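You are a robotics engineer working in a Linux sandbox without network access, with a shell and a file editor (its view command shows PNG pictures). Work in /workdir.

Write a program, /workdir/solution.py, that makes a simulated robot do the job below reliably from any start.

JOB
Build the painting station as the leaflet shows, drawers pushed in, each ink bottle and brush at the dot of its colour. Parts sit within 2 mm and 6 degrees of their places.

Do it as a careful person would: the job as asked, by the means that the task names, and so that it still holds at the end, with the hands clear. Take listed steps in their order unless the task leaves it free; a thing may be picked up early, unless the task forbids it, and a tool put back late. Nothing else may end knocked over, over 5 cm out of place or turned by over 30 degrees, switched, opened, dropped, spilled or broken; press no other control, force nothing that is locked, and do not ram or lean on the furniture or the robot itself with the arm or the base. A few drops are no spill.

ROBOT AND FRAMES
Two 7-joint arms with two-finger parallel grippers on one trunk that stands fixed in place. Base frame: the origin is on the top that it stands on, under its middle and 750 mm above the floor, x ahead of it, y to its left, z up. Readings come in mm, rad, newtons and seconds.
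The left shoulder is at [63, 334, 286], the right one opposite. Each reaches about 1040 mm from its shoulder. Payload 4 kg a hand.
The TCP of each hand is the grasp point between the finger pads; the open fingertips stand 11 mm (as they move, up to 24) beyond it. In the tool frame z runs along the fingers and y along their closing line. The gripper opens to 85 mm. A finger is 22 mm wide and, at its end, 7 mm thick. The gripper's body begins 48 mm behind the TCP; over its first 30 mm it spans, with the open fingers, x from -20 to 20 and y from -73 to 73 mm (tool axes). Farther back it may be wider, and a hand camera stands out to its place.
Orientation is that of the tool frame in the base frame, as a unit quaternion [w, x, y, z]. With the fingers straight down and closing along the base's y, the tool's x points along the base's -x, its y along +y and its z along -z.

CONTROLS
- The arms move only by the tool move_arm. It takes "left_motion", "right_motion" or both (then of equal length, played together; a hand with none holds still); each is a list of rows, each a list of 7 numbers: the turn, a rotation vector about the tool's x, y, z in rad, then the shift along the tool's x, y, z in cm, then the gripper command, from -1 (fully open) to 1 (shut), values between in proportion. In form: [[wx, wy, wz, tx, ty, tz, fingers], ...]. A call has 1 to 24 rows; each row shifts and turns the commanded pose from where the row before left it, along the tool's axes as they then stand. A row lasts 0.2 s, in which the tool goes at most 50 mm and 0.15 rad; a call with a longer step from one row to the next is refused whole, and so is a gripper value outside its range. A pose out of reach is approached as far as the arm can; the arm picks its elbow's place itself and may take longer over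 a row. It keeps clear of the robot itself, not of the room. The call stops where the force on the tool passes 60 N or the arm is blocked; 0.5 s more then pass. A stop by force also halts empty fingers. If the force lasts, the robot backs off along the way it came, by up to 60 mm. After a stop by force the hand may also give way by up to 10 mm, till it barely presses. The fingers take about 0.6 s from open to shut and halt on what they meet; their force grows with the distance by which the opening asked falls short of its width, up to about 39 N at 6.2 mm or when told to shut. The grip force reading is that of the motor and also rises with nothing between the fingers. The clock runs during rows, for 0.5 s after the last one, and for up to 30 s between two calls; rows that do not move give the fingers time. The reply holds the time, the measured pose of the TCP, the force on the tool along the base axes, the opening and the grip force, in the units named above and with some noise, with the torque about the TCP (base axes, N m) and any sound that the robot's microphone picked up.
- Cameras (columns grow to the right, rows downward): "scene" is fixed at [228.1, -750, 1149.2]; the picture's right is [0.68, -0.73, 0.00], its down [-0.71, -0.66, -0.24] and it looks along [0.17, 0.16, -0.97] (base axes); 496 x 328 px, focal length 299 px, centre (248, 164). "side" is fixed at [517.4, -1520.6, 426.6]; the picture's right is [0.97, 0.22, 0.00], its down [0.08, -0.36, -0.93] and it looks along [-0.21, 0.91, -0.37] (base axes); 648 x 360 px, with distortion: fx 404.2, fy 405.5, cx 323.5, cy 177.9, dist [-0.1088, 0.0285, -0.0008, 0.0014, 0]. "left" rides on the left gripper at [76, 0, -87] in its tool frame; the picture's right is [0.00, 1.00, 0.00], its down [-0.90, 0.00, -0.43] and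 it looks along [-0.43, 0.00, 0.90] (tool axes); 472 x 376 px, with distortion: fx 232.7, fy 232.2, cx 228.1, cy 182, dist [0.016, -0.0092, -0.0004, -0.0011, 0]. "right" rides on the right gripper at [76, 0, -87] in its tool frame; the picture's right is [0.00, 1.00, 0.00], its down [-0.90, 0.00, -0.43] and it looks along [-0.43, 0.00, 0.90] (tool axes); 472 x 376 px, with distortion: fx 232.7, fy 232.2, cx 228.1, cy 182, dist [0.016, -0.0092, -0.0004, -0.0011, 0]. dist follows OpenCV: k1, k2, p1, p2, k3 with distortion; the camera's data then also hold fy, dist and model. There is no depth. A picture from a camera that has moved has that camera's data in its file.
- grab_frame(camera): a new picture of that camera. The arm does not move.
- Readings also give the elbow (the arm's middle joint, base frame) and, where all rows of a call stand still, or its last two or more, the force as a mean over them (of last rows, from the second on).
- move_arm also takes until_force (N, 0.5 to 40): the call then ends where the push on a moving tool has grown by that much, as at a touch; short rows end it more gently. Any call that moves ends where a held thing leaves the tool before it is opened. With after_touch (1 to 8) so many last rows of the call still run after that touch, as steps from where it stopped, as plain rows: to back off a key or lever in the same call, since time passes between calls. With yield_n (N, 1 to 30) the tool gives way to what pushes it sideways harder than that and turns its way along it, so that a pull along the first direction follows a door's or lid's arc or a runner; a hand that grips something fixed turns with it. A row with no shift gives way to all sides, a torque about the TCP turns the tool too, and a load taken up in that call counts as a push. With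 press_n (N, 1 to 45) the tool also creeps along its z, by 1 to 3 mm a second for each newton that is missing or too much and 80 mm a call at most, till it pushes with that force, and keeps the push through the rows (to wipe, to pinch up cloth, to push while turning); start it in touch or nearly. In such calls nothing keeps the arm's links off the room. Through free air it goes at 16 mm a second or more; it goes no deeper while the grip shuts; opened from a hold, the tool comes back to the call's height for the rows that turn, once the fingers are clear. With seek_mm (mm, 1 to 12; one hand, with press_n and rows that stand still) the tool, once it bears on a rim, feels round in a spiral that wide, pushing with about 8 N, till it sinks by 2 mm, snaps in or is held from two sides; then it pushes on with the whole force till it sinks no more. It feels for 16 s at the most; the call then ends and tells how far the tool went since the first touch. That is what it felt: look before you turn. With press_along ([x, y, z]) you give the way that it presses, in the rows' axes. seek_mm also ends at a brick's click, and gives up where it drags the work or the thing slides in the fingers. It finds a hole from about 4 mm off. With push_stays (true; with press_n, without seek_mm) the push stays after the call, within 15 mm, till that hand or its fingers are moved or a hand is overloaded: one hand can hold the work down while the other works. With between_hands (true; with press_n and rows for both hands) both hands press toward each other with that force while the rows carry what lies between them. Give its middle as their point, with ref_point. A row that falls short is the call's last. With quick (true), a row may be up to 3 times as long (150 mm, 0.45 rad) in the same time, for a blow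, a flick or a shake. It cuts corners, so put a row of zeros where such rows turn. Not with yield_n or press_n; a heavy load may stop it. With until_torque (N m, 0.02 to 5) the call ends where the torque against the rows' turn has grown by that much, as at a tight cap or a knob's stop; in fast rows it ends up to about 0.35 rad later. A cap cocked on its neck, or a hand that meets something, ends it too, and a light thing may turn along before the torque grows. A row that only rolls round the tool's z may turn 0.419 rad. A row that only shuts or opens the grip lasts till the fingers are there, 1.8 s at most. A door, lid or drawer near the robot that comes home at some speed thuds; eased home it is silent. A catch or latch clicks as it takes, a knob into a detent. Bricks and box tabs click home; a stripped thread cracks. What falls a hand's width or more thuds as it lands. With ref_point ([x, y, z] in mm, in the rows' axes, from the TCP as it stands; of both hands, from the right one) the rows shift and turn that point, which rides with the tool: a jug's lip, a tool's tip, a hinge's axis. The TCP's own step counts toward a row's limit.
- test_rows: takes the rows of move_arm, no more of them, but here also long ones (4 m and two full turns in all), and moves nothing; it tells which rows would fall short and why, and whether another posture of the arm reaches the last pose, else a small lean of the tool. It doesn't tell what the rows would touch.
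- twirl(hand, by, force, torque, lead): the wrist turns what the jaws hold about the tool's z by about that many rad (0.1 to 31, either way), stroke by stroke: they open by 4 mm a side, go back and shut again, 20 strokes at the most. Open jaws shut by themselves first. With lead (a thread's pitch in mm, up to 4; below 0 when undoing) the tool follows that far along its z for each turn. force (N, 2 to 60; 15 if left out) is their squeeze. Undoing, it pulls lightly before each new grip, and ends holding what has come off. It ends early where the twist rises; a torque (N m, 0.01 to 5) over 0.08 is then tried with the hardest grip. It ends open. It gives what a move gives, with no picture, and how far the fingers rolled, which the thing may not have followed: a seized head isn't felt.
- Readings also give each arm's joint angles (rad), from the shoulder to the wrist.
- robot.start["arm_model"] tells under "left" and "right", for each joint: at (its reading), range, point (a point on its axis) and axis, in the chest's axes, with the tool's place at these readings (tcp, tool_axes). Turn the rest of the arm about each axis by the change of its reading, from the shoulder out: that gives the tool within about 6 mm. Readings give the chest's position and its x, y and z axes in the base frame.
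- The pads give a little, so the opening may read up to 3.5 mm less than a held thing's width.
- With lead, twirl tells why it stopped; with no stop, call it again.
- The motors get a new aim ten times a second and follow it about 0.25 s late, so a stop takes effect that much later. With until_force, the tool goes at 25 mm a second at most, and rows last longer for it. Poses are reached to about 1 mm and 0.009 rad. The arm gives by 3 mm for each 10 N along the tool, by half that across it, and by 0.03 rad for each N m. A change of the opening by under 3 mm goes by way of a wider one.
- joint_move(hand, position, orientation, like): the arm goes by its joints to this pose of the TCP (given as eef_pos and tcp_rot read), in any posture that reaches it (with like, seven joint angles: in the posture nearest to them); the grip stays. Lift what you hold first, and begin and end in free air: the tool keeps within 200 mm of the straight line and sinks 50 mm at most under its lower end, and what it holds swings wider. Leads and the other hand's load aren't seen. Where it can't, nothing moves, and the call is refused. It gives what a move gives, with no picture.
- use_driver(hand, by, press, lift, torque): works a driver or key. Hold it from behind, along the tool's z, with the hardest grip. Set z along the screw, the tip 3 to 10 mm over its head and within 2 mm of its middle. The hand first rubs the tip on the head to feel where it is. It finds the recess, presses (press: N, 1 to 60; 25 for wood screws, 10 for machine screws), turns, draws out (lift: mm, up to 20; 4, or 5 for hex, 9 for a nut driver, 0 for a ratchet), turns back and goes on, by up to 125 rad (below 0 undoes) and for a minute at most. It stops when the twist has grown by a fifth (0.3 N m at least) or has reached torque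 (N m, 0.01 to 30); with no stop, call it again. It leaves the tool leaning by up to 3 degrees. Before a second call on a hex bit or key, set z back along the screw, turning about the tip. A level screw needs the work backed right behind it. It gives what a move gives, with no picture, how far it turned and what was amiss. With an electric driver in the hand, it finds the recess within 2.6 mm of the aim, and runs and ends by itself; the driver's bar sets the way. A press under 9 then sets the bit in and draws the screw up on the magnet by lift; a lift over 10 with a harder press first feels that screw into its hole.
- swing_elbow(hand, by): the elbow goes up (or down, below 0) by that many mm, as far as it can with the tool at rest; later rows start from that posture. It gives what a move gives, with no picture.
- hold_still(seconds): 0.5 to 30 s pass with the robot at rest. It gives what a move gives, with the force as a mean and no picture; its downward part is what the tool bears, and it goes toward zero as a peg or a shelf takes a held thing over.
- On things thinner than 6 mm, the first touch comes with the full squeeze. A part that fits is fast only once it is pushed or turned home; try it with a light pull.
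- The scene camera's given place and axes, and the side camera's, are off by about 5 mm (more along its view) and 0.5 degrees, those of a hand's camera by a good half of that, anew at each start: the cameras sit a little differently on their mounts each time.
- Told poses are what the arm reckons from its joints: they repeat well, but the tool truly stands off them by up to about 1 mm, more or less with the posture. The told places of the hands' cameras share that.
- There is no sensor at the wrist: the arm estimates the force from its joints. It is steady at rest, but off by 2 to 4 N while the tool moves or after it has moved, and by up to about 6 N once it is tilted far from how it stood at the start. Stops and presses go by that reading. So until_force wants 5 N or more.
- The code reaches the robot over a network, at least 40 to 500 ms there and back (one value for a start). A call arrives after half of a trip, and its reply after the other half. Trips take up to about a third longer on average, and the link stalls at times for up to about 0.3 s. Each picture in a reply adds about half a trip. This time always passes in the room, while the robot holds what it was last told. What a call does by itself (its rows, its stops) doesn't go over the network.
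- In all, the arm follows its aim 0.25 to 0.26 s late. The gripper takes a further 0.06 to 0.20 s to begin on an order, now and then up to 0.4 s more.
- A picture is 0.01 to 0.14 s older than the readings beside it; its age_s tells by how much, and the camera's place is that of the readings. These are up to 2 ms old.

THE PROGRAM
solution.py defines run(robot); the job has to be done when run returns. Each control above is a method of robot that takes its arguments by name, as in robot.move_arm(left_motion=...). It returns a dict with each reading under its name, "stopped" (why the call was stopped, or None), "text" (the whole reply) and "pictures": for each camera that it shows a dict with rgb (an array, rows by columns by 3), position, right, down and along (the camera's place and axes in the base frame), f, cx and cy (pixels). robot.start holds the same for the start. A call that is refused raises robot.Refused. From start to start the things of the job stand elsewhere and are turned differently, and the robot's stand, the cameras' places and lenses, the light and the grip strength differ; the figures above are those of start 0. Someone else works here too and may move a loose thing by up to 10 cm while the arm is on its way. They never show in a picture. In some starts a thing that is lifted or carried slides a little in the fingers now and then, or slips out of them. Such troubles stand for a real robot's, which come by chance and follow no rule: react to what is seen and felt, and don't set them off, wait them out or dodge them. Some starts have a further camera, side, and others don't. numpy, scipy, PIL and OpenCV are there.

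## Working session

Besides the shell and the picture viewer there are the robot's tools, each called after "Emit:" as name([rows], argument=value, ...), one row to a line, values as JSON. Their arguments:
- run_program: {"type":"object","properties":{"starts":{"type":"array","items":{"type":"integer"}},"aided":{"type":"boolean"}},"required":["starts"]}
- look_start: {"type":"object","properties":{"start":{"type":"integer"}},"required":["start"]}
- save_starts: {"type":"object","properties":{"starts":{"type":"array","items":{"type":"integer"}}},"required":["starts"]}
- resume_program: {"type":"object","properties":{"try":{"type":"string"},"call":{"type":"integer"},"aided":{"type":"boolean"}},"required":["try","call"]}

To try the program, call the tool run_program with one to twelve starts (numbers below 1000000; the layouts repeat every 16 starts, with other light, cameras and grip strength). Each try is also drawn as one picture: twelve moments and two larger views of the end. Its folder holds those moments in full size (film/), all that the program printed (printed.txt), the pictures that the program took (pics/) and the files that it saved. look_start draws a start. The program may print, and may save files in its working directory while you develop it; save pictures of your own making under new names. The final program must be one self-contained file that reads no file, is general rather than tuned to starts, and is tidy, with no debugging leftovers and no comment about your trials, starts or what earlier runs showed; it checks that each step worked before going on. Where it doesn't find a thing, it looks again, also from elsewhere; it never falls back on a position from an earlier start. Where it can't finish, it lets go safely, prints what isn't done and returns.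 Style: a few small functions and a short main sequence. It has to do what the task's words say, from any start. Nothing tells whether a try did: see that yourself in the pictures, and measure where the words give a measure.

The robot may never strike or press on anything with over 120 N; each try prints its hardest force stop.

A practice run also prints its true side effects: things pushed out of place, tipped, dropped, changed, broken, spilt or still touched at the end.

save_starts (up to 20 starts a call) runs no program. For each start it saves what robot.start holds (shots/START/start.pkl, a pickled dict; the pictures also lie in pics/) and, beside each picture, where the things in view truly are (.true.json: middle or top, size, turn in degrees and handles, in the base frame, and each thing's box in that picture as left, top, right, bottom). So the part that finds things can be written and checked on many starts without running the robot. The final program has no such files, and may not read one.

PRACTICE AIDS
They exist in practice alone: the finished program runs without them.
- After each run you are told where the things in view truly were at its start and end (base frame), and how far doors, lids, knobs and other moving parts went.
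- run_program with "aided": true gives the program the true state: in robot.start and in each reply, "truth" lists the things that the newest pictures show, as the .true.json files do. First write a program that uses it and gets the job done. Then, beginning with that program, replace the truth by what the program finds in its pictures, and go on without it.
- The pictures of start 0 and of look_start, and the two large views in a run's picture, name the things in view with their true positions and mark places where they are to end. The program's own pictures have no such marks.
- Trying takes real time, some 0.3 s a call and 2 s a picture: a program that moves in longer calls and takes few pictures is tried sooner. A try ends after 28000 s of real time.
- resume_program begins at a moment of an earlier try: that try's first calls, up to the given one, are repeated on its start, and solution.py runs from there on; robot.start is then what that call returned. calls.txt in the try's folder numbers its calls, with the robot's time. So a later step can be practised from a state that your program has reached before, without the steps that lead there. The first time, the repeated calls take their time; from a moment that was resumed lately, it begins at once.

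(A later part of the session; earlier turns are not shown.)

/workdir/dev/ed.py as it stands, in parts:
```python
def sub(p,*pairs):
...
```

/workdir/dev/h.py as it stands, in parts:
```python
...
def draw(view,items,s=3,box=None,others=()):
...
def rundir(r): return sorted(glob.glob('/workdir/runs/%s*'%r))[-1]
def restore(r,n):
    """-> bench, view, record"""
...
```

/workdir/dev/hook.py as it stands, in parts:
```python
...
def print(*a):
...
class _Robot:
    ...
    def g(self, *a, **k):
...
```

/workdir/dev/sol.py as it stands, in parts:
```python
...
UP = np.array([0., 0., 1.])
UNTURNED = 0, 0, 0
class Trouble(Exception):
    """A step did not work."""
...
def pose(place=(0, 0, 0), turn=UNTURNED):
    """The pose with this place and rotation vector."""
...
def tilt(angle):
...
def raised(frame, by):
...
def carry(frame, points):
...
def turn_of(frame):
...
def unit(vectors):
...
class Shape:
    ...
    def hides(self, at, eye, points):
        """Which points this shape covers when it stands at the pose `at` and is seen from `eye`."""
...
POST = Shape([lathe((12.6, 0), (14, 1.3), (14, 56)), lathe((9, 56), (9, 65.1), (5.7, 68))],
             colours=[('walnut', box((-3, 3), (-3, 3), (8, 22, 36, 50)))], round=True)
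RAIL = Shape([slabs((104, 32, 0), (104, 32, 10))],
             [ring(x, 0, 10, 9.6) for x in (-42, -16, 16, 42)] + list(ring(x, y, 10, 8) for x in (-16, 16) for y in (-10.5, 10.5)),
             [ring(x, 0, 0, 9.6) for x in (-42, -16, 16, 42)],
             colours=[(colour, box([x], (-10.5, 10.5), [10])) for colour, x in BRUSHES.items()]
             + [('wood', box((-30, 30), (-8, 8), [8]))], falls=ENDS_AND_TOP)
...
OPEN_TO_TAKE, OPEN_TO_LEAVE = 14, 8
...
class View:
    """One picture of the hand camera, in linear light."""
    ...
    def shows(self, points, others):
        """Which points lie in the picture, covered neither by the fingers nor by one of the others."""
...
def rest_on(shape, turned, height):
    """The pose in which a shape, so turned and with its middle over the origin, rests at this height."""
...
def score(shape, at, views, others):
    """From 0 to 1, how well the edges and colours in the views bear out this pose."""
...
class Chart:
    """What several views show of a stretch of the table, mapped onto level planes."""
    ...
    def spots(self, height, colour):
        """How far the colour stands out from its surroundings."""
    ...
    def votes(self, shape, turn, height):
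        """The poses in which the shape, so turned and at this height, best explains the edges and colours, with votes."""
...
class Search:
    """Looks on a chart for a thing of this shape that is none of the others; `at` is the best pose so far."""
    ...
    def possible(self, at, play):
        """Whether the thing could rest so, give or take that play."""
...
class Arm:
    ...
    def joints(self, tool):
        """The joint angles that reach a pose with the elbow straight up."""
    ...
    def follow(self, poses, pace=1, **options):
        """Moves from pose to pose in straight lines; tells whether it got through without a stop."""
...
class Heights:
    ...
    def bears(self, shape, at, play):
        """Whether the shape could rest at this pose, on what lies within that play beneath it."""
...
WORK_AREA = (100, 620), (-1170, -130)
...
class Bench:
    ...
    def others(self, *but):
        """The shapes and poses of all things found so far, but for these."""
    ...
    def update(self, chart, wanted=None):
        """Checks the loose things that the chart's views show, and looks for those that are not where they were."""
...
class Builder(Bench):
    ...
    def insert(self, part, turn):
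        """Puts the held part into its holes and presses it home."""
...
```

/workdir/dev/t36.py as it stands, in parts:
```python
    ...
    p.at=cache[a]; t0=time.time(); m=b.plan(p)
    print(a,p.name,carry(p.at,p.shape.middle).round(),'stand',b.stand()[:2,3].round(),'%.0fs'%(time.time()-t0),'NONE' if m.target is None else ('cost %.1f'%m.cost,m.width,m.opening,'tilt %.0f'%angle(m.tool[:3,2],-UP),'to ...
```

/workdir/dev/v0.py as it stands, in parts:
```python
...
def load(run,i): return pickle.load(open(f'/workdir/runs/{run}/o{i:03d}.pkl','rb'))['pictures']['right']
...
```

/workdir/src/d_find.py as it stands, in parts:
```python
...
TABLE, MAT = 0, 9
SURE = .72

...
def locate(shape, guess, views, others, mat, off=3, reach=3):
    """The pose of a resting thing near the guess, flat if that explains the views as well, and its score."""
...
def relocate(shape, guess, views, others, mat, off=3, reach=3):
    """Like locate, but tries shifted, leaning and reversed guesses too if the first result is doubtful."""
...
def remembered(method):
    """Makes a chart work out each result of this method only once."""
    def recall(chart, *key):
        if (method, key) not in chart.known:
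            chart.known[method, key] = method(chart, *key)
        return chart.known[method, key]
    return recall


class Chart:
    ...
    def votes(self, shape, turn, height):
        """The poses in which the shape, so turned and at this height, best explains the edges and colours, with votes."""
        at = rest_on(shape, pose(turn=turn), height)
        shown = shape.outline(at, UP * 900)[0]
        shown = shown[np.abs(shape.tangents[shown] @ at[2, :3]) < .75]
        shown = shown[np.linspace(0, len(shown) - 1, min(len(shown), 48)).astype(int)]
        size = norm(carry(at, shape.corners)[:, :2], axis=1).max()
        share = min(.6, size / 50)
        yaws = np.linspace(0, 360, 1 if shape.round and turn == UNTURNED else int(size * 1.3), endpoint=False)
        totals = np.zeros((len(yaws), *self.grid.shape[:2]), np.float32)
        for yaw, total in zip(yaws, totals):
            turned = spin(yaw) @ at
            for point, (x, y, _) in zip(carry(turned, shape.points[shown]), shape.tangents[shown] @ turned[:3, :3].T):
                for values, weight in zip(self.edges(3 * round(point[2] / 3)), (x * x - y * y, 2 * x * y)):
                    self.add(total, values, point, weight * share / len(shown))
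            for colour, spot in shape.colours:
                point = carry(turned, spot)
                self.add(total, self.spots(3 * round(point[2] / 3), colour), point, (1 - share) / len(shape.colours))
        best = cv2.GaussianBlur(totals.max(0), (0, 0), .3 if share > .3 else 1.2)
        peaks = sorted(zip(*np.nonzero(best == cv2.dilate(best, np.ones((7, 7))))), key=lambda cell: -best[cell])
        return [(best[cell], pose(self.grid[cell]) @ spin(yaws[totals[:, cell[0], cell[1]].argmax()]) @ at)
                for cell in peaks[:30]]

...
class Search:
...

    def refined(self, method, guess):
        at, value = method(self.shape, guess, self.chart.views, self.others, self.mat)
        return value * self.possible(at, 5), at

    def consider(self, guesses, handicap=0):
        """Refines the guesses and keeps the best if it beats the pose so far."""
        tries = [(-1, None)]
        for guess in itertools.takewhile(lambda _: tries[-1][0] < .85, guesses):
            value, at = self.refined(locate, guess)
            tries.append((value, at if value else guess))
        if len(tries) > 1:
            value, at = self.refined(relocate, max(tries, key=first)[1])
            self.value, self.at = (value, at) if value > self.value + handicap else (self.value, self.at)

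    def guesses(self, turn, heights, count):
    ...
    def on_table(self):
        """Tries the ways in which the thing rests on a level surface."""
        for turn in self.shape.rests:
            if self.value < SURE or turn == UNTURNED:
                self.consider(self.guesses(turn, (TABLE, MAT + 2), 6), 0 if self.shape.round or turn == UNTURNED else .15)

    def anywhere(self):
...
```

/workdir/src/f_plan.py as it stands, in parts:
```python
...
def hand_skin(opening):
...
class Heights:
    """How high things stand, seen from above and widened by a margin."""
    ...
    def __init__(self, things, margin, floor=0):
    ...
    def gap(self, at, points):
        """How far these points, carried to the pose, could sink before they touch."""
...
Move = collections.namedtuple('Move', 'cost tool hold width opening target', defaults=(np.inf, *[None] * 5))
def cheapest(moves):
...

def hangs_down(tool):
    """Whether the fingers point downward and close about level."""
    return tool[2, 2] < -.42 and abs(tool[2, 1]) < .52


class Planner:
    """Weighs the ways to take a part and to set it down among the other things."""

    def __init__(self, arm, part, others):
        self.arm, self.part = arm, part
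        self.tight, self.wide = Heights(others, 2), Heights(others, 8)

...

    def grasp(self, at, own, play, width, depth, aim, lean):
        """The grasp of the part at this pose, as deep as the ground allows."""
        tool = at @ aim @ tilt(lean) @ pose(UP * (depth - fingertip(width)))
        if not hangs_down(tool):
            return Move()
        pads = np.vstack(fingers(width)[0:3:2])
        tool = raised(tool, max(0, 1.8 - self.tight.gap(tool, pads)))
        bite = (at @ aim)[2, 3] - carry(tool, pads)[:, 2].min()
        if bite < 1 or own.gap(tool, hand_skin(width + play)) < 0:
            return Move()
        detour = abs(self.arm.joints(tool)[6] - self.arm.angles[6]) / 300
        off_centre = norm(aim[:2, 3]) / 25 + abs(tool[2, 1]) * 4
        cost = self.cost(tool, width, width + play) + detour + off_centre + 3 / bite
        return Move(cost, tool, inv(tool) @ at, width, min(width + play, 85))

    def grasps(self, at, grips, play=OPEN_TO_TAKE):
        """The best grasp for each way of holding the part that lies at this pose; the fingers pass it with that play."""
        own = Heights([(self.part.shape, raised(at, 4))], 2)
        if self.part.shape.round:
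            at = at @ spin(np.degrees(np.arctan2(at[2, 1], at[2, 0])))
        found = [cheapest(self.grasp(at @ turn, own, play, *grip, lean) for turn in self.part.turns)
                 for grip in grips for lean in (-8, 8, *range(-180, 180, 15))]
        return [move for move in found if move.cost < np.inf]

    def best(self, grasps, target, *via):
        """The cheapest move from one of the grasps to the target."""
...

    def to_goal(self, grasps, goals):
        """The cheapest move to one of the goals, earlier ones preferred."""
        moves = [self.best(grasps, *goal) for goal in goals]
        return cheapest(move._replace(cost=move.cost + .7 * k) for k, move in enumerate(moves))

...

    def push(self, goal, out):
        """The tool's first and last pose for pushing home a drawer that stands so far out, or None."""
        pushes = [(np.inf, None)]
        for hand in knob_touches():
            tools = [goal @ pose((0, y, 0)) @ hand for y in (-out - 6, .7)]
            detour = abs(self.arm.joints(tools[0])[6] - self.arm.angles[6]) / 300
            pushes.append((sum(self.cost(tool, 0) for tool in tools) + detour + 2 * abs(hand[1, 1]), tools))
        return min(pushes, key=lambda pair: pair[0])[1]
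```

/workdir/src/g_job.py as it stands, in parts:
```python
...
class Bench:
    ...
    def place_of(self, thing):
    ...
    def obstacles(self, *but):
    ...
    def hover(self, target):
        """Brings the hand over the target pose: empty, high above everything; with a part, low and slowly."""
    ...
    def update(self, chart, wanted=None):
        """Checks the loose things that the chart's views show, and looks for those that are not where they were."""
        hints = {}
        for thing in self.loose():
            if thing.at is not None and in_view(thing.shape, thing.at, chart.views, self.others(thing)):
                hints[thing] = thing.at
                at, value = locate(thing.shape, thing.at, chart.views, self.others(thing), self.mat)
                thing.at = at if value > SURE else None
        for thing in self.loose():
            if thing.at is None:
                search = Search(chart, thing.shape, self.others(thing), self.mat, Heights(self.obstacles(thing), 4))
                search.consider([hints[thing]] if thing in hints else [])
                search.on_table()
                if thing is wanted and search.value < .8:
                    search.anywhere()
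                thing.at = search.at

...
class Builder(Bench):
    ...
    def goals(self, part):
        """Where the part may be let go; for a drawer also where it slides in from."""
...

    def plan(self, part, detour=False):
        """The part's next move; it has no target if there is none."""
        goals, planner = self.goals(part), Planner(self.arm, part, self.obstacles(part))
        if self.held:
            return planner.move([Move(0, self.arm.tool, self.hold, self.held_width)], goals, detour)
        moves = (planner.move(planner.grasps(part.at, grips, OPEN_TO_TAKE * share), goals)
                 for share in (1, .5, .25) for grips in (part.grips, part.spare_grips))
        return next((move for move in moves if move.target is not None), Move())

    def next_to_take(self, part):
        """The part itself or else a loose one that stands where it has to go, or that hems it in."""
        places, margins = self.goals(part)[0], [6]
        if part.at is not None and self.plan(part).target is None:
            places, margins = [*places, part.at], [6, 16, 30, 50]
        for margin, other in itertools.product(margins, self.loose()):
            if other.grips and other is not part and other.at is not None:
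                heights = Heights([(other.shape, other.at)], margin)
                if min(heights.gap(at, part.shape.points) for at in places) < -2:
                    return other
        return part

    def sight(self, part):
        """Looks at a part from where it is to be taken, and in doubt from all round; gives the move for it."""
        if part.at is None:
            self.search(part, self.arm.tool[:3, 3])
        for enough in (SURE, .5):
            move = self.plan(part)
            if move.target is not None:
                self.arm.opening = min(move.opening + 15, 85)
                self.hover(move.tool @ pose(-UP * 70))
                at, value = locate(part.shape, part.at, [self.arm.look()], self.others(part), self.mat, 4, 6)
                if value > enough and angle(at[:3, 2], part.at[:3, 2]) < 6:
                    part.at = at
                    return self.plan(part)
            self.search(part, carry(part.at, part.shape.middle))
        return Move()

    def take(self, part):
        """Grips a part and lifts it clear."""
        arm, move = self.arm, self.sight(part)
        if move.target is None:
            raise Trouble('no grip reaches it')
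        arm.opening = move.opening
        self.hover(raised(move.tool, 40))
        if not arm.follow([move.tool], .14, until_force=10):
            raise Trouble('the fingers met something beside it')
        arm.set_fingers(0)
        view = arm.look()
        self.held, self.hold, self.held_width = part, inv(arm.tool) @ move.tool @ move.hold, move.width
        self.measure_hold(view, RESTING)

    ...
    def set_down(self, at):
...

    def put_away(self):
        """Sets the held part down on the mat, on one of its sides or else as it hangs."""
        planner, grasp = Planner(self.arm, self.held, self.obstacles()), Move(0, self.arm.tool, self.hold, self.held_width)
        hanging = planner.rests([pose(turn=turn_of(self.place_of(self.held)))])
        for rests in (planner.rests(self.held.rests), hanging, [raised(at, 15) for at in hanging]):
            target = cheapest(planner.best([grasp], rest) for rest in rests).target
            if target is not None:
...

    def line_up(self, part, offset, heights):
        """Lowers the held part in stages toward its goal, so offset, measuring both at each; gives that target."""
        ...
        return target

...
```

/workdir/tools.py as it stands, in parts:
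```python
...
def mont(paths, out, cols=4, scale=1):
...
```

```bash
cd /workdir && cp -r src dev/src_021pre && cat > /tmp/e1.py <<'EOF'
from ed import sub
sub('src/f_plan.py', '''    return tool[2, 2] < -.42 and abs(tool[2, 1]) < .52
''', '''    return tool[2, 2] < -.42 and abs(tool[2, 1]) < .65


def drawn_up(tool, by):
    """The tool raised by so much in the plane of its pads."""
    return pose(by * (UP - tool[2, 1] * tool[:3, 1]) / (1 - tool[2, 1] ** 2)) @ tool
''')
sub('src/f_plan.py', '''    def grasp(self, at, own, play, width, depth, aim, lean):''', '''    def grasp(self, at, play, width, depth, aim, lean):''')
sub('src/f_plan.py', '''        tool = raised(tool, max(0, 1.8 - self.tight.gap(tool, pads)))
        bite = (at @ aim)[2, 3] - carry(tool, pads)[:, 2].min()
        if bite < 1 or own.gap(tool, hand_skin(width + play)) < 0:
            return Move()
        detour = abs(self.arm.joints(tool)[6] - self.arm.angles[6]) / 300
        off_centre = norm(aim[:2, 3]) / 25 + abs(tool[2, 1]) * 4
        cost = self.cost(tool, width, width + play) + detour + off_centre + 3 / bite
        return Move(cost, tool, inv(tool) @ at, width, min(width + play, 85))
''', '''        tool = drawn_up(tool, max(0, 1.8 - self.tight.gap(tool, pads)))
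        above = drawn_up(tool, 5000)[:3, 3]
        bite = (((at @ aim)[:3, 3] - carry(tool, pads)) @ unit(above - tool[:3, 3])).max()
        cost = self.cost(tool, width, width + play) if bite > .3 else np.inf
        if cost == np.inf or self.part.shape.hides(at, above, carry(drawn_up(tool, -4), hand_skin(width + play / 2))).any():
            return Move()
        detour = abs(self.arm.joints(tool)[6] - self.arm.angles[6]) / 300
        off_centre = norm(aim[:2, 3]) / 25 + abs(tool[2, 1]) * 4
        return Move(cost + detour + off_centre + 3 / bite, tool, inv(tool) @ at, width, min(width + play, 85))
''')
sub('src/f_plan.py', '''        own = Heights([(self.part.shape, raised(at, 4))], 2)
''', '')
sub('src/f_plan.py', '''self.grasp(at @ turn, own, play,''', '''self.grasp(at @ turn, play,''')
sub('src/g_job.py', '''        """The part's next move; it has no target if there is none."""''', '''        """The part's next move; failing that a mere grasp without a target, or not even that."""''')
sub('src/g_job.py', '''        moves = (planner.move(planner.grasps(part.at, grips, OPEN_TO_TAKE * share), goals)
                 for share in (1, .5, .25) for grips in (part.grips, part.spare_grips))
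        return next((move for move in moves if move.target is not None), Move())
''', '''        fallback = Move()
        for share, grips in itertools.product((1, .5, .25), (part.grips, part.spare_grips)):
            grasps = planner.grasps(part.at, grips, OPEN_TO_TAKE * share)
            move = planner.move(grasps, goals)
            if move.target is not None:
                return move
            fallback = cheapest([fallback, *(grasp._replace(cost=grasp.cost + 2 / share) for grasp in grasps)])
        return fallback
''')
sub('src/g_job.py', '''        if part.at is not None and self.plan(part).target is None:
            places, margins = [*places, part.at], [6, 16, 30, 50]
''', '''        if part.at is not None and (move := self.plan(part)).target is None:
            places, margins = [part.at] if move.tool is None else places, [6, 16, 30, 50]
''')
sub('src/g_job.py', '''            if move.target is not None:
                self.arm.opening = min(move.opening + 15, 85)''', '''            if move.tool is not None:
                self.arm.opening = min(move.opening + 15, 85)''')
sub('src/g_job.py', '''        if move.target is None:
            raise Trouble('no grip reaches it')
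        arm.opening = move.opening
        self.hover(raised(move.tool, 40))
        if not arm.follow([move.tool], .14, until_force=10):''', '''        if move.tool is None:
            raise Trouble('no grip reaches it')
        arm.opening = move.opening
        self.hover(drawn_up(move.tool, 40))
        if not arm.follow([drawn_up(move.tool, 40), move.tool], .14, until_force=10):''')
sub('dev/t36.py', "'NONE' if m.target is None else (", "'NONE' if m.tool is None else ('GRASP ONLY',m.cost,m.width,m.opening) if m.target is None else (")
EOF
PYTHONPATH=dev python /tmp/e1.py && cd dev && python t36.py 020_start48:48:2 020_start56:14:0 020_start51:21:1 020_start53:138:14 020_start55:52:4 020_start49:35:3 020_start54:21:1; cat t23.py; cat t19.py
```

```text
020_start48:48:2 upright [ 187. -601.   27.] stand [ 118. -602.] 15s ('GRASP ONLY', np.float64(6.54532720488581), 54, 68)
020_start56:14:0 upright [ 194. -956.   22.] stand [ 114. -651.] 23s ('GRASP ONLY', np.float64(3.4374397468708757), 56, 70)
020_start51:21:1 upright [ 193. -687.   12.] stand [ 157. -587.] 2s ('cost 18.7', 56, 70, 'tilt 30', 'to', array([ 458., -326.,   36.]), array([0., 0., 1.]))
020_start53:138:14 red brush [ 263. -485.   28.] stand [ 121. -588.] 52s ('GRASP ONLY', np.float64(4.271261010351292), 6.5, 20.5)
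020_start55:52:4 drawer [ 110. -573.   35.] stand [  96. -597.] 29s ('cost 29.8', 51, 65, 'tilt 27', 'to', array([ 370., -656.,   24.]), array([-0.,  0., -1.]))
020_start49:35:3 deck [ 259. -652.   73.] stand [ 118. -600.] 0s ('cost 0.9', 56, 70, 'tilt 0', 'to', array([ 260., -654.,   62.]), array([0., 0., 1.]))
020_start54:21:1 upright [ 191. -890.   27.] stand [ 116. -632.] 5s ('cost 19.2', 56, 70, 'tilt 4', 'to', array([ 410., -612.,   12.]), array([1., 0., 0.]))
# t23.py layouts... | rand seed0 seed1 : dry run of the planning
from h import *
import h
def world(k):
    b=Builder(h._R)
    if k==15:
        b,v,d=restore('017_start31',12); return b
    W=pickle.load(open(f'world{k}.pkl','rb')); m=W['mat']; b.mat=(holder_shape(m[0][0]*2,m[0][1]*2,9,9),m[1])
    for t,at in zip([b.base,b.things[1],b.things[2]]+b.parts,W['at']): t.at=at
    return b
def apart(t,at,b,m):
    H=Heights([o for o in b.others(t)],m); return H.gap(at,t.shape.points)>-2
def shuffle(b,rng):
    """shift the base and the loose things like the layouts do"""
    c=carry(b.mat[1],b.mat[0].corners); x0,x1,y0,y1=c[:,0].min(),c[:,0].max(),c[:,1].min(),c[:,1].max()
    movers=[p for p in b.parts if p.shape is not UPRIGHT and p.shape is not POST and 'brush' not in p.name]
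    old={p:p.at for p in movers}
    for p in movers: p.at=None
    for _ in range(200):
        at=pose((x0+138+rng.uniform(-78,30),(y0+y1)/2+rng.uniform(-50,50),9))@spin(rng.choice([90,-90])+rng.uniform(-48,48))
        if apart(b.base,at,b,10) and carry(at,BASE.corners)[:,0].min()>x0-8: b.base.at=at; break
    for p in movers:
        for k in range(500):
            o=old[p]; r=rng.uniform(0,90+k); a=rng.uniform(0,360); xy=o[:2,3]+r*np.array([np.cos(a),np.sin(a)])
            if not(x0+10<xy[0]<x1+5 and y0-60<xy[1]<y1+40): continue
            z=9 if y0<xy[1]<y1 else 0
            at=pose((*xy,0))@spin(rng.uniform(0,360))@rest_on(p.shape,p.shape.rests[int(p.shape.round and abs(o[2,2])<.5)],z)
            if apart(p,at,b,8): p.at=at; break
def dry(b):
    out=[]; a=b.arm
    for p in b.parts:
        for n in range(7):
            q=b.next_to_take(p); mv=b.plan(q)
            if mv.target is None: out.append(f'{p.name} FAIL({q.name})'); break
            a.tool=mv.tool; a.angles=a.joints(mv.tool); b.held,b.hold,b.held_width=q,mv.hold,mv.width
            if q is not p:
                def sd(at): q.at=at; b.held=None
                b.set_down=sd; b.put_away(); out.append(f'aside {q.name} for {p.name}'); continue
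            m2=b.plan(p); tg=m2.target; b.held=None; pt=tg@inv(mv.hold); a.tool=pt; a.angles=a.joints(pt)
            fin=[i for i,x in enumerate(b.goals(p)) if np.allclose(tg[:3,3],x[0][:3,3])]
            t1,t2=angle(mv.tool[:3,2],-UP),angle(pt[:3,2],-UP); p.at=tg
            if not fin or max(t1,t2)>17+15*('brush' in p.name) or mv.cost>6 or fin[0]: out.append(f"{p.name[:3]}{p.name.split()[-1][:2]} {t1:.0f}/{t2:.0f} {mv.cost:.0f}"+(' R' if not fin else f' g{fin[0]}' if fin[0] else ''))
            if fin:
                if p.shape is DRAWER:
                    g=b.base.at@p.goal
                    try:
                        s,e=Planner(a,p,b.obstacles(p)).push(g,-(inv(g)@tg)[1,3]); t=angle(s[:3,2],-UP); y=abs(s[:3,1]@g[:3,1])
                        if t>5 or y>.5: out.append('push %.0f'%t+' Y'*int(y>.5))
                    except TypeError: out.append('push FAIL')
                break
        else: out.append(p.name+' LOOP')
        p.fitted=True; p.at=b.base.at@p.goal
    return '; '.join(out)
if __name__=='__main__':
  if sys.argv[1]=='rand':
    for s in range(int(sys.argv[2]),int(sys.argv[3])):
        t0=time.time(); b=world(s%16); shuffle(b,np.random.default_rng(s)); base=b.base.at; r=dry(b)
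        print(s,round(time.time()-t0),base[:2,3].round(),turn_of(base).round()[2],r if len(sys.argv)>4 else '; '.join(x for x in r.split('; ') if any(w in x for w in ('FAIL','LOOP','aside',' Y',' g'))),'R%d'%r.count(' R'),flush=True)
  else:
    for k in map(int,sys.argv[1:]):
        t0=time.time(); r=dry(world(k)); print(k,round(time.time()-t0),r,flush=True)
# t19.py runs... : redo the survey's finding offline and compare with the truth
from h import *
for run in sys.argv[1:]:
    b,v,d=restore(run,12); views=[]; truth={}
    for n in range(8):
        r=pickle.load(open(f'{rundir(run)}/v{n:03d}.pkl','rb')); views.append(View(b.arm.camera,r['picture'],r['state']['width']))
        for t in r['truth'] or []: truth[t['name'],tuple(t['centre'])]=t
    for t in b.things[1:]: t.at=None
    t0=time.time(); b.update(Chart(views,*WORK_AREA)); out=[]
    for p in b.parts:
        if p.at is None: out.append(p.name+' MISSING'); continue
        c=carry(p.at,p.shape.middle); t=min(truth.values(),key=lambda t:norm(c-t['centre']),default=None); sc=score(p.shape,p.at,views,b.others(p))
        e=norm(c-t['centre']) if t else 0
        if sc<.72 or e>2.5 or (t and t['tilt']>3): out.append('%s s%.2f e%.1f tilt %.0f/%s'%(p.name,sc,e,angle(p.at[:3,2],UP),t and t['tilt']))
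    print(run,'%.0fs'%(time.time()-t0),*out,sep=' | ')
```

```bash
cd /workdir && cat > /tmp/e2.py <<'EOF'
from ed import sub
import re
sub('src/f_plan.py', '''    def __init__(self, arm, part, others):
        self.arm, self.part = arm, part
''', '''    def __init__(self, arm, part, others, goals=()):
        self.arm, self.part, self.goals, self.known = arm, part, goals, {}
''')
s=open('src/f_plan.py').read()
a=s.index('    def to_goal('); b=s.index('    def push(')
s=s[:a]+'''    def to_goal(self, grasps):
        """The cheapest move to one of the goals, earlier ones preferred."""
        moves = [self.best(grasps, *goal) for goal in self.goals]
        return cheapest(move._replace(cost=move.cost + .7 * k) for k, move in enumerate(moves))

    @remembered
    def stops(self, sides):
        """Rests on the first so many of the part's sides, and for each the cheapest way on to a goal."""
        rests = self.rests(self.part.rests[:sides])
        choices = [self.grasps(rest, self.part.grips) for rest in rests]
        ways = [self.to_goal(choice) for choice in choices]
        hops = [[self.best(choice, rest) for rest in rests] for choice in choices]
        for _ in range(2):
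            ways = [cheapest([way, best_hop(row, ways)]) for way, row in zip(ways, hops)]
        return rests, ways

    def move(self, grasps, detour=False):
        """The part's next move: to one of its goals, or else to a handier rest, where it is gripped anew."""
        move = self.to_goal(grasps)
        move = move._replace(cost=move.cost + 30 * detour)
        for sides, worth in ((2 if self.part.shape.round else 1, 7), (len(self.part.rests), 60)):
            if grasps and move.cost > worth:
                rests, ways = self.stops(sides)
                move = cheapest([move, best_hop([self.best(grasps, rest) for rest in rests], ways)])
        return move

    def anywhere(self, grasp, turned):
        """A rest on the mat for a part so held: on one of its sides or else turned as it is, best with room for the hand."""
        for rests, drop in itertools.product((self.rests(self.part.rests), self.rests([turned])), (0, 5, 15)):
            target = cheapest(self.best([grasp], raised(rest, drop)) for rest in rests).target
            if target is not None:
                return raised(target, -drop)
        raise Trouble('there is no way to set it down')

'''+s[b:]
open('src/f_plan.py','w').write(s)
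sub('src/f_plan.py', '''def hangs_down(tool):''', '''def best_hop(hops, ways):
    """Of these moves to rests, the cheapest with the way on from there."""
    return cheapest(hop._replace(cost=hop.cost + 3 + way.cost) for hop, way in zip(hops, ways))


def hangs_down(tool):''')
sub('src/d_find.py', '''    """Makes a chart work out each result of this method only once."""
    def recall(chart, *key):
        if (method, key) not in chart.known:
            chart.known[method, key] = method(chart, *key)
        return chart.known[method, key]
''', '''    """Makes an object work out each result of this method only once."""
    def recall(owner, *key):
        if (method, key) not in owner.known:
            owner.known[method, key] = method(owner, *key)
        return owner.known[method, key]
''')
sub('src/g_job.py', '''        goals, planner = self.goals(part), Planner(self.arm, part, self.obstacles(part))
        if self.held:
            return planner.move([Move(0, self.arm.tool, self.hold, self.held_width)], goals, detour)
        fallback = Move()
''', '''        planner, fallback = Planner(self.arm, part, self.obstacles(part), self.goals(part)), Move()
        if self.held:
            return planner.move([self.grasp()], detour)
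''')
sub('src/g_job.py', "planner.move(grasps, goals)", "planner.move(grasps)")
sub('src/g_job.py', '''    def plan(self, part, detour=False):''', '''    def grasp(self):
        return Move(0, self.arm.tool, self.hold, self.held_width)

    def plan(self, part, detour=False):''')
s=open('src/g_job.py').read()
a=s.index('    def put_away('); b=s.index('    def line_up(')
s=s[:a]+'''    def put_away(self):
        planner = Planner(self.arm, self.held, self.obstacles())
        self.set_down(planner.anywhere(self.grasp(), pose(turn=turn_of(self.place_of(self.held)))))

'''+s[b:]
open('src/g_job.py','w').write(s)
EOF
PYTHONPATH=dev python /tmp/e2.py && cd dev && (python t36.py 020_start48:48:2 020_start56:14:0 020_start51:21:1 020_start53:138:14 020_start55:52:4 020_start49:35:3 020_start54:21:1 > /tmp/o1 & python t23.py 0 1 2 3 4 5 6 7 8 9 10 11 12 13 14 15; wait; cat /tmp/o1)
```

```text
0 172 dradr 8/8 6 R; dradr 0/0 2 g1; purbo 21/15 14 R; purbo 45/45 8
1 25 
2 24 dradr 8/8 2 g1
3 27 
4 24 
5 37 dradr 7/15 6 R
6 24 dradr 0/0 2 g1; watpo 30/30 4
7 34 dradr 1/0 7 R; push 10; dradr 8/8 7; push 10
8 22 dradr 0/0 2 g1
9 36 push 20; dradr 8/8 6 R; push 10
10 37 dradr 1/0 5 R; push 10; purbo 30/30 4
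Still running in the background as job /tmp/bash_jobs.1000/ab789b6258cd (pid 20642).
```

```bash
cat /tmp/bash_jobs.1000/ab789b6258cd/stdout | tail -13; ps aux --sort=-%cpu | head -5; free -m
```

```text
10 37 dradr 1/0 5 R; push 10; purbo 30/30 4
11 124 dradr 10/8 3 g1; raira 15/15 5 R; purbo 15/15 12 R; purbo 45/45 8
12 42 dradr 0/0 6 R; dradr 0/0 2 g1
13 41 aside yellow bottle for drawer; dradr 0/0 5 R
14 124 dradr 0/0 3 g1; dradr 0/0 6 R; dradr 0/0 2 g1; purbo 21/15 14 R; purbo 45/45 8
15 38 aside drawer for drawer
020_start48:48:2 upright [ 187. -601.   27.] stand [ 118. -602.] 6s ('GRASP ONLY', np.float64(6.54532720488581), 54, 68)
020_start56:14:0 upright [ 194. -956.   22.] stand [ 114. -651.] 5s ('GRASP ONLY', np.float64(3.4374397468708757), 56, 70)
020_start51:21:1 upright [ 193. -687.   12.] stand [ 157. -587.] 2s ('cost 18.7', 56, 70, 'tilt 30', 'to', array([ 458., -326.,   36.]), array([0., 0., 1.]))
020_start53:138:14 red brush [ 263. -485.   28.] stand [ 121. -588.] 29s ('GRASP ONLY', np.float64(4.271261010351292), 6.5, 20.5)
020_start55:52:4 drawer [ 110. -573.   35.] stand [  96. -597.] 21s ('cost 29.8', 51, 65, 'tilt 27', 'to', array([ 370., -656.,   24.]), array([-0.,  0., -1.]))
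020_start49:35:3 deck [ 259. -652.   73.] stand [ 118. -600.] 0s ('cost 0.9', 56, 70, 'tilt 0', 'to', array([ 260., -654.,   62.]), array([0., 0., 1.]))
020_start54:21:1 upright [ 191. -890.   27.] stand [ 116. -632.] 5s ('cost 19.2', 56, 70, 'tilt 4', 'to', array([ 410., -612.,   12.]), array([1., 0., 0.]))
USER       PID %CPU %MEM    VSZ   RSS TTY      STAT START   TIME COMMAND
root        51  0.5  0.0      0     0 ?        S    07:29   4:07 [kswapd0]
root         1  0.3  0.3  66832 14340 ?        S<Ll 07:29   2:20 /process_api --firecracker-init --addr 0.0.0.0:2024 --max-ws-buffer-size 32768 --block-local-connections --log-vsock-port 5002 --control-vsock-port 5001 --listen-vsock-port 2024 --tcp-readiness-only --auth-required
root      4935  0.2  0.0      0     0 ?        I    14:04   0:49 [kdamond.0]
               total        used        free      shared  buff/cache   available
Mem:            3984         391        3519          13         311        3593
Swap:              0           0           0
```

```bash
cd /workdir/dev && ls ../runs | cut -c1-20 | tr '\n' ' ' | tail -c 700; (timeout 500 python t19.py $(ls ../runs | grep '^019') > /tmp/o1 2>&1 & timeout 500 python t19.py $(ls ../runs | grep '^020'); wait; cat /tmp/o1)
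```

```text
rt101 012_start102 012_start103 012_start104 012_start105 012_start106 012_start107 012_start108 012_start109 012_start110 012_start97 012_start99 013_start7 014_start3 014_start4 015_start0 015_start1 015_start4 015_start9 016_start0 016_start1 016_start5 016_start9 017_start18 017_start19 017_start20 017_start22 017_start23 017_start24 017_start26 017_start27 017_start28 017_start29 017_start30 017_start31 018_start34 018_start35 018_start38 018_start39 018_start40 018_start42 018_start45 018_start47 019_start42 019_start47 019_start52 019_start58 019_start59 019_start60 019_start62 019_start63 020_start48 020_start49 020_start50 020_start51 020_start53 020_start54 020_start55 020_start56 020_start48 | 25s | purple bottle s0.72 e49.4 tilt 7/90 | blue brush s0.93 e47.9 tilt 0/0
020_start49 | 23s | blue brush s0.95 e47.4 tilt 0/0
020_start50 | 21s | rail s0.95 e0.6 tilt 8/8 | blue brush s0.93 e48.0 tilt 0/0
020_start51 | 34s | upright s0.68 e1.1 tilt 0/0 | upright s0.66 e3.0 tilt 9/0 | red brush s0.90 e2.7 tilt 0/0 | blue brush s0.90 e48.7 tilt 0/0
020_start53 | 18s | drawer s0.90 e1.0 tilt 9/9 | blue brush s0.96 e48.2 tilt 0/0
020_start54 | 33s | deck s0.69 e0.9 tilt 0/0 | blue brush s0.95 e48.6 tilt 0/0
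020_start55 | 37s | teal bottle s0.66 e1.0 tilt 0/0 | blue brush s0.91 e45.8 tilt 0/0
020_start56 | 24s | blue brush s0.91 e49.3 tilt 0/0
019_start42 | 22s | rail s0.87 e1.8 tilt 9/9 | blue brush s0.91 e47.6 tilt 0/0
019_start47 | 22s | blue brush s0.93 e48.2 tilt 0/0
019_start52 | 19s | rail s0.96 e1.0 tilt 8/8 | blue brush s0.93 e47.7 tilt 0/0
019_start58 | 30s | rail s0.81 e123.7 tilt 85/0 | blue brush s0.92 e48.8 tilt 0/0
019_start59 | 22s | drawer s0.89 e1.2 tilt 10/10 | purple bottle s0.90 e1.3 tilt 90/90 | blue brush s0.94 e48.6 tilt 0/0
019_start60 | 23s | blue brush s0.91 e49.1 tilt 0/0
019_start62 | 28s | post MISSING | purple bottle s0.75 e1.1 tilt 90/90 | blue brush s0.88 e47.1 tilt 0/0
019_start63 | 27s | blue brush s0.88 e49.0 tilt 0/0
```

```bash
cd /workdir/dev && cat > t38.py <<'EOF'
# t38.py run part : survey offline, log the search for one part
from h import *
run=sys.argv[1]; k=int(sys.argv[2])
b,v,d=restore(run,12); views=[]; truth={}
for n in range(8):
    r=pickle.load(open(f'{rundir(run)}/v{n:03d}.pkl','rb')); views.append(View(b.arm.camera,r['picture'],r['state']['width']))
    for t in r['truth'] or []: truth[t['name'],tuple(t['centre'])]=t
p=b.parts[k]; old=p.at; print('old',None if old is None else carry(old,p.shape.middle).round(),[(t['centre'],t['tilt'],t['yaw']) for t in truth.values() if all(w in t['name'] for w in p.name.split())])
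for t in b.things[1:]: t.at=None
R=Search.refined
def ref(s,m,g):
    v,at=R(s,m,g)
    if s.shape is p.shape: print('  ',m.__name__,carry(g,p.shape.middle).round(),g[2,:3].round(1),'->',carry(at,p.shape.middle).round(),at[2,:3].round(2),round(v,2),round(score(s.shape,at,views,s.others),2))
    return v,at
Search.refined=ref
b.update(Chart(views,*WORK_AREA))
if old is not None:
    S=Search(Chart(views,*WORK_AREA),p.shape,b.others(p),b.mat,Heights(b.obstacles(p),4)); print('old possible',S.possible(old,5),S.ground.bears(p.shape,old,5),score(p.shape,old,views,b.others(p)))
EOF
(python t38.py 020_start48 12 > /tmp/o1 2>&1;  python t38.py 019_start62 7 >> /tmp/o1 2>&1) & python t38.py 019_start58 8; wait; cat /tmp/o1
```

```text
old [ 296. -264.   14.] [([322.0, -448.0, 43.0], 0, 90.0), ([322.0, -388.0, 43.0], 0, 90.0), ([297.0, -264.0, 12.0], 9, 38.0)]
   locate [ 292. -264.    5.] [0. 0. 1.] -> [ 294. -263.   10.] [-0.13  0.24  0.96] 0.0 0.67
   locate [ 169. -831.    5.] [0. 0. 1.] -> [ 166. -829.    6.] [-0.  0.  1.] 0.19 0.19
   locate [ 169. -759.    5.] [0. 0. 1.] -> [ 171. -758.   16.] [-0.02 -0.58  0.81] 0.25 0.25
   locate [ 169. -711.    5.] [0. 0. 1.] -> [ 171. -710.   17.] [ 0.01 -0.59  0.81] 0.25 0.25
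   locate [ 172. -801.    5.] [0. 0. 1.] -> [ 166. -802.    6.] [-0. -0.  1.] 0.18 0.18
   locate [ 169. -690.    5.] [0. 0. 1.] -> [ 170. -689.   17.] [-0.01 -0.61  0.79] 0.24 0.24
   relocate [ 171. -758.   16.] [-0.  -0.6  0.8] -> [ 171. -758.   17.] [-0.02  0.58 -0.81] 0.46 0.46
   locate [ 535. -576.   63.] [-1.  0.  0.] -> [ 536. -576.   61.] [-1.    0.    0.08] 0.73 0.73
   locate [ 535. -420.   63.] [-1.  0.  0.] -> [ 536. -418.   61.] [-1.   -0.    0.08] 0.72 0.72
   locate [ 535. -435.   63.] [-1.  0.  0.] -> [ 537. -440.   63.] [-0.99 -0.05  0.09] 0.65 0.65
   locate [ 535. -456.   63.] [-1.  0.  0.] -> [ 536. -457.   63.] [-0.98 -0.18  0.09] 0.62 0.62
   locate [ 535. -384.   63.] [-1.  0.  0.] -> [ 537. -386.   63.] [-1.   -0.02  0.09] 0.65 0.65
   locate [ 535. -621.   63.] [-1.  0.  0.] -> [ 536. -620.   61.] [-1.   -0.    0.08] 0.71 0.71
   relocate [ 536. -576.   61.] [-1.   0.   0.1] -> [ 536. -575.   65.] [-0.96 -0.28  0.08] 0.81 0.81
old possible True True 0.8674163458205958
old [  463. -1000.    11.] [([465.0, -998.0, 10.0], 90, 175.0)]
   locate [  466. -1002.    36.] [0. 0. 1.] -> [  463. -1003.    36.] [-0.  0.  1.] 0.61 0.61
   locate [ 469. -966.   47.] [0. 0. 1.] -> [ 466. -969.   45.] [-0. -0.  1.] 0.62 0.62
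   locate [ 469. -969.   36.] [0. 0. 1.] -> [ 466. -971.   36.] [-0.01  0.    1.  ] 0.6 0.6
   locate [ 472. -936.   47.] [0. 0. 1.] -> [ 474. -934.   44.] [ 0. -0.  1.] 0.18 0.18
   locate [ 451. -588.   47.] [0. 0. 1.] -> [ 450. -588.   44.] [-0.   -0.1   0.99] 0.15 0.15
   locate [ 496. -816.   36.] [0. 0. 1.] -> [ 494. -822.   36.] [-0. -0.  1.] 0.22 0.22
   relocate [ 466. -969.   45.] [-0. -0.  1.] -> [ 468. -965.   46.] [-0.07 -0.11  0.99] 0.72 0.72
old possible True True 0.8300035325795448
old None [([325.0, -394.0, 43.0], 0, 89.0), ([326.0, -334.0, 43.0], 0, 89.0)]
   locate [  565. -1086.    34.] [0. 0. 1.] -> [  564. -1089.    34.] [0. 0. 1.] 0.16 0.16
   locate [  565. -1158.    34.] [0. 0. 1.] -> [  565. -1159.    34.] [0. 0. 1.] 0.18 0.18
   locate [  562. -1035.    34.] [0. 0. 1.] -> [  558. -1035.    34.] [ 0. -0.  1.] 0.16 0.16
   locate [  562. -1011.    34.] [0. 0. 1.] -> [  561. -1012.    34.] [0.13 0.   0.99] 0.19 0.19
   locate [ 325. -333.   45.] [0. 0. 1.] -> [ 326. -333.   43.] [-0.  0.  1.] 0.9 0.9
   relocate [ 326. -333.   43.] [-0.  0.  1.] -> [ 326. -333.   43.] [-0.  0.  1.] 0.9 0.9
   locate [  565. -1086.    34.] [0. 0. 1.] -> [  564. -1089.    34.] [0. 0. 1.] 0.16 0.16
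   locate [  565. -1158.    34.] [0. 0. 1.] -> [  565. -1159.    34.] [0. 0. 1.] 0.18 0.18
   locate [  562. -1035.    34.] [0. 0. 1.] -> [  558. -1035.    34.] [ 0. -0.  1.] 0.16 0.16
   locate [  562. -1011.    34.] [0. 0. 1.] -> [  561. -1012.    34.] [0.13 0.   0.99] 0.19 0.19
   locate [ 562. -981.   34.] [0. 0. 1.] -> [ 565. -983.   34.] [ 0. -0.  1.] 0.2 0.2
   locate [ 562. -933.   34.] [0. 0. 1.] -> [ 561. -931.   32.] [ 0.15 -0.02  0.99] 0.24 0.24
   relocate [ 561. -931.   32.] [ 0.2 -0.   1. ] -> [ 561. -924.   32.] [ 0.15 -0.19 -0.97] 0.32 0.32
   locate [ 565. -162.    7.] [-1.  0.  0.] -> [ 565. -161.    7.] [-1. -0.  0.] 0.43 0.43
   locate [ 565. -264.    7.] [-1.  0.  0.] -> [ 565. -263.    7.] [-1.  0.  0.] 0.34 0.34
   locate [ 565. -279.    7.] [-1.  0.  0.] -> [ 565. -278.    7.] [-1.  0.  0.] 0.38 0.38
   locate [ 565. -225.    7.] [-1.  0.  0.] -> [ 565. -227.    7.] [-1. -0.  0.] 0.37 0.37
   locate [ 565. -207.    7.] [-1.  0.  0.] -> [ 565. -206.    7.] [-1.  0. -0.] 0.38 0.38
   locate [ 565. -294.    7.] [-1.  0.  0.] -> [ 565. -289.    7.] [-1.  0. -0.] 0.36 0.36
   relocate [ 565. -161.    7.] [-1. -0.  0.] -> [ 565. -161.    7.] [-0.95 -0.31  0.  ] 0.44 0.44
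```

```bash
cd /workdir/dev && cat > /tmp/t.py <<'EOF'
import sys; sys.path.insert(0,'/workdir/dev')
from h import *
run='019_start62'
b,v,d=restore(run,12); views=[]
for n in range(8):
    r=pickle.load(open(f'{rundir(run)}/v{n:03d}.pkl','rb')); views.append(View(b.arm.camera,r['picture'],r['state']['width']))
c=Chart(views,*WORK_AREA)
for z in (0,11):
    print(z,[(round(float(v),2),*at[:2,3].astype(int).tolist()) for v,at in c.votes(POST,UNTURNED,z)])
print(carry(b.mat[1],b.mat[0].corners)[:,0].max())
ims=[draw(v,[],1) for v in views]
sp=c.spots(45,'walnut'); im=cv2.resize(np.uint8(np.clip(sp*255,0,255)),(472,376)); ims.append(cv2.cvtColor(im,cv2.COLOR_GRAY2BGR))
mont(ims,'/workdir/v/a.png',3)
b2,_,_=restore('019_start58',12)
views=[View(b2.arm.camera,r['picture'],r['state']['width']) for r in (pickle.load(open(f"{rundir('019_start58')}/v{n:03d}.pkl",'rb')) for n in range(8))]
at=pose((536,-576,0))@rest_on(RAIL,tilt(90),9)
print([v.shows(carry(at,RAIL.points[::4]),()).mean().round(2) for v in views])
EOF
python /tmp/t.py
```

```text
0 [(0.4, 565, -1086), (0.4, 565, -1158), (0.4, 562, -1035), (0.4, 562, -1011), (0.39, 562, -981), (0.37, 562, -933), (0.37, 562, -144), (0.37, 562, -177), (0.37, 562, -891), (0.35, 562, -867), (0.33, 562, -285), (0.32, 562, -510), (0.32, 325, -333), (0.32, 562, -258), (0.31, 226, -861), (0.31, 103, -291), (0.3, 562, -678), (0.28, 562, -729), (0.28, 325, -393), (0.27, 226, -816), (0.27, 562, -414), (0.27, 226, -774), (0.25, 361, -915), (0.25, 253, -819), (0.23, 106, -417), (0.23, 337, -792), (0.21, 562, -582), (0.21, 352, -897), (0.19, 229, -585), (0.17, 103, -558)]
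11 [(0.4, 562, -1152), (0.4, 562, -1077), (0.4, 325, -333), (0.39, 559, -1005), (0.39, 559, -936), (0.37, 232, -861), (0.37, 325, -393), (0.36, 559, -894), (0.35, 559, -861), (0.35, 559, -144), (0.35, 559, -183), (0.34, 232, -816), (0.32, 562, -681), (0.32, 238, -771), (0.32, 106, -291), (0.32, 559, -300), (0.31, 559, -507), (0.26, 559, -432), (0.25, 559, -414), (0.22, 349, -897), (0.21, 361, -915), (0.21, 109, -417), (0.2, 559, -579), (0.18, 337, -789), (0.18, 103, -570), (0.17, 106, -555), (0.16, 106, -675), (0.16, 334, -816), (0.16, 229, -585), (0.15, 118, -459)]
543.1459949238816
[np.float64(0.0), np.float64(0.0), np.float64(0.0), np.float64(0.0), np.float64(0.02), np.float64(1.0), np.float64(1.0), np.float64(0.0)]
```

View /workdir/v/a.png

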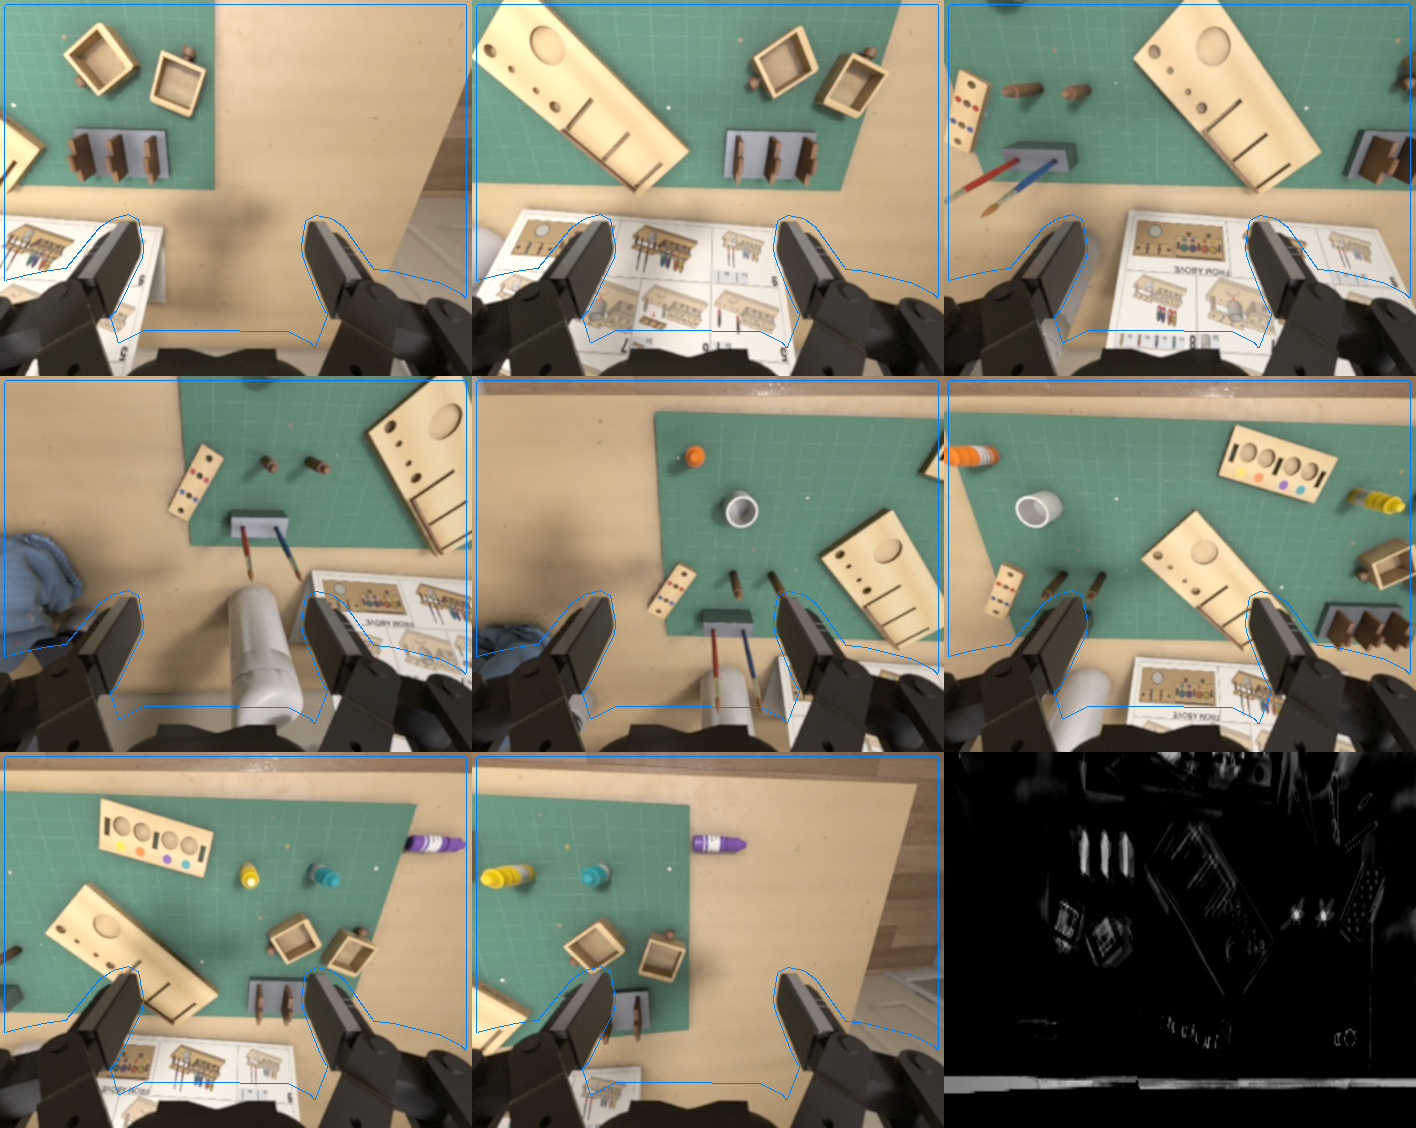

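```bash
cd /workdir && cat > /tmp/e3.py <<'EOF'
from ed import sub
sub('src/d_find.py', '''    def refined(self, method, guess):
        at, value = method(self.shape, guess, self.chart.views, self.others, self.mat)
        return value * self.possible(at, 5), at

''', '')
sub('src/d_find.py', '''        tries = [(-1, None)]
        for guess in itertools.takewhile(lambda _: tries[-1][0] < .85, guesses):
            value, at = self.refined(locate, guess)
            tries.append((value, at if value else guess))
        if len(tries) > 1:
            value, at = self.refined(relocate, max(tries, key=first)[1])
            self.value, self.at = (value, at) if value > self.value + handicap else (self.value, self.at)
''', '''        tries, scene = [], (self.chart.views, self.others, self.mat)
        for guess in guesses:
            at, value = locate(self.shape, guess, *scene)
            tries.append((value, at) if self.possible(at, 5) else (.7 * value, guess))
            if tries[-1][0] > CERTAIN:
                break
        for _, guess in sorted(tries, key=first)[:-3:-1]:
            at, value = relocate(self.shape, guess, *scene)
            if value > self.value + handicap and self.possible(at, 5):
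                self.value, self.at, handicap = value, at, 0
            if self.value > SURE:
                break
''')
sub('src/d_find.py', '''            if self.value < SURE or turn == UNTURNED:
                self.consider(self.guesses(turn, (TABLE, MAT + 2), 6), 0 if self.shape.round or turn == UNTURNED else .15)
''', '''            usual = self.shape.round or turn == UNTURNED
            if self.value < (CERTAIN if usual else SURE):
                self.consider(self.guesses(turn, (TABLE, MAT + 2), 6 if self.at is not None else 16), 0 if usual else .15)
''')
sub('src/d_find.py', 'SURE = .72', 'SURE, CERTAIN = .72, .83')
sub('src/d_find.py', 'peaks[:30]', 'peaks[:40]')
sub('src/g_job.py', 'search.value < .8:', 'search.value < CERTAIN:')
EOF
PYTHONPATH=dev python /tmp/e3.py && cd dev && sed -i 's/if sc<.72 or e>2.5 or (t and t\[.tilt.\]>3)/if sc<.72 or (e>2.5 and p.name!="blue brush") or (t and t["tilt"]>3)/' t19.py && (timeout 560 python t19.py $(ls ../runs | grep '^019') > /tmp/o1 2>&1 & timeout 560 python t19.py $(ls ../runs | grep '^020'); wait; cat /tmp/o1)
```

```text
020_start48 | 31s | purple bottle s0.83 e2.8 tilt 90/90
020_start49 | 29s
020_start50 | 28s | rail s0.95 e0.6 tilt 8/8
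020_start51 | 62s | red brush s0.90 e2.7 tilt 0/0
020_start53 | 21s | drawer s0.90 e1.0 tilt 9/9
020_start54 | 57s | deck s0.69 e0.9 tilt 0/0
020_start55 | 89s | teal bottle s0.66 e1.0 tilt 0/0
020_start56 | 62s
019_start42 | 39s | rail s0.87 e1.8 tilt 9/9
019_start47 | 29s
019_start52 | 23s | rail s0.96 e1.0 tilt 8/8
019_start58 | 37s | rail s0.87 e2.5 tilt 9/9
019_start59 | 29s | drawer s0.89 e1.2 tilt 10/10 | purple bottle s0.90 e1.3 tilt 90/90
019_start60 | 52s
019_start62 | 51s | purple bottle s0.75 e1.1 tilt 90/90
019_start63 | 65s
```

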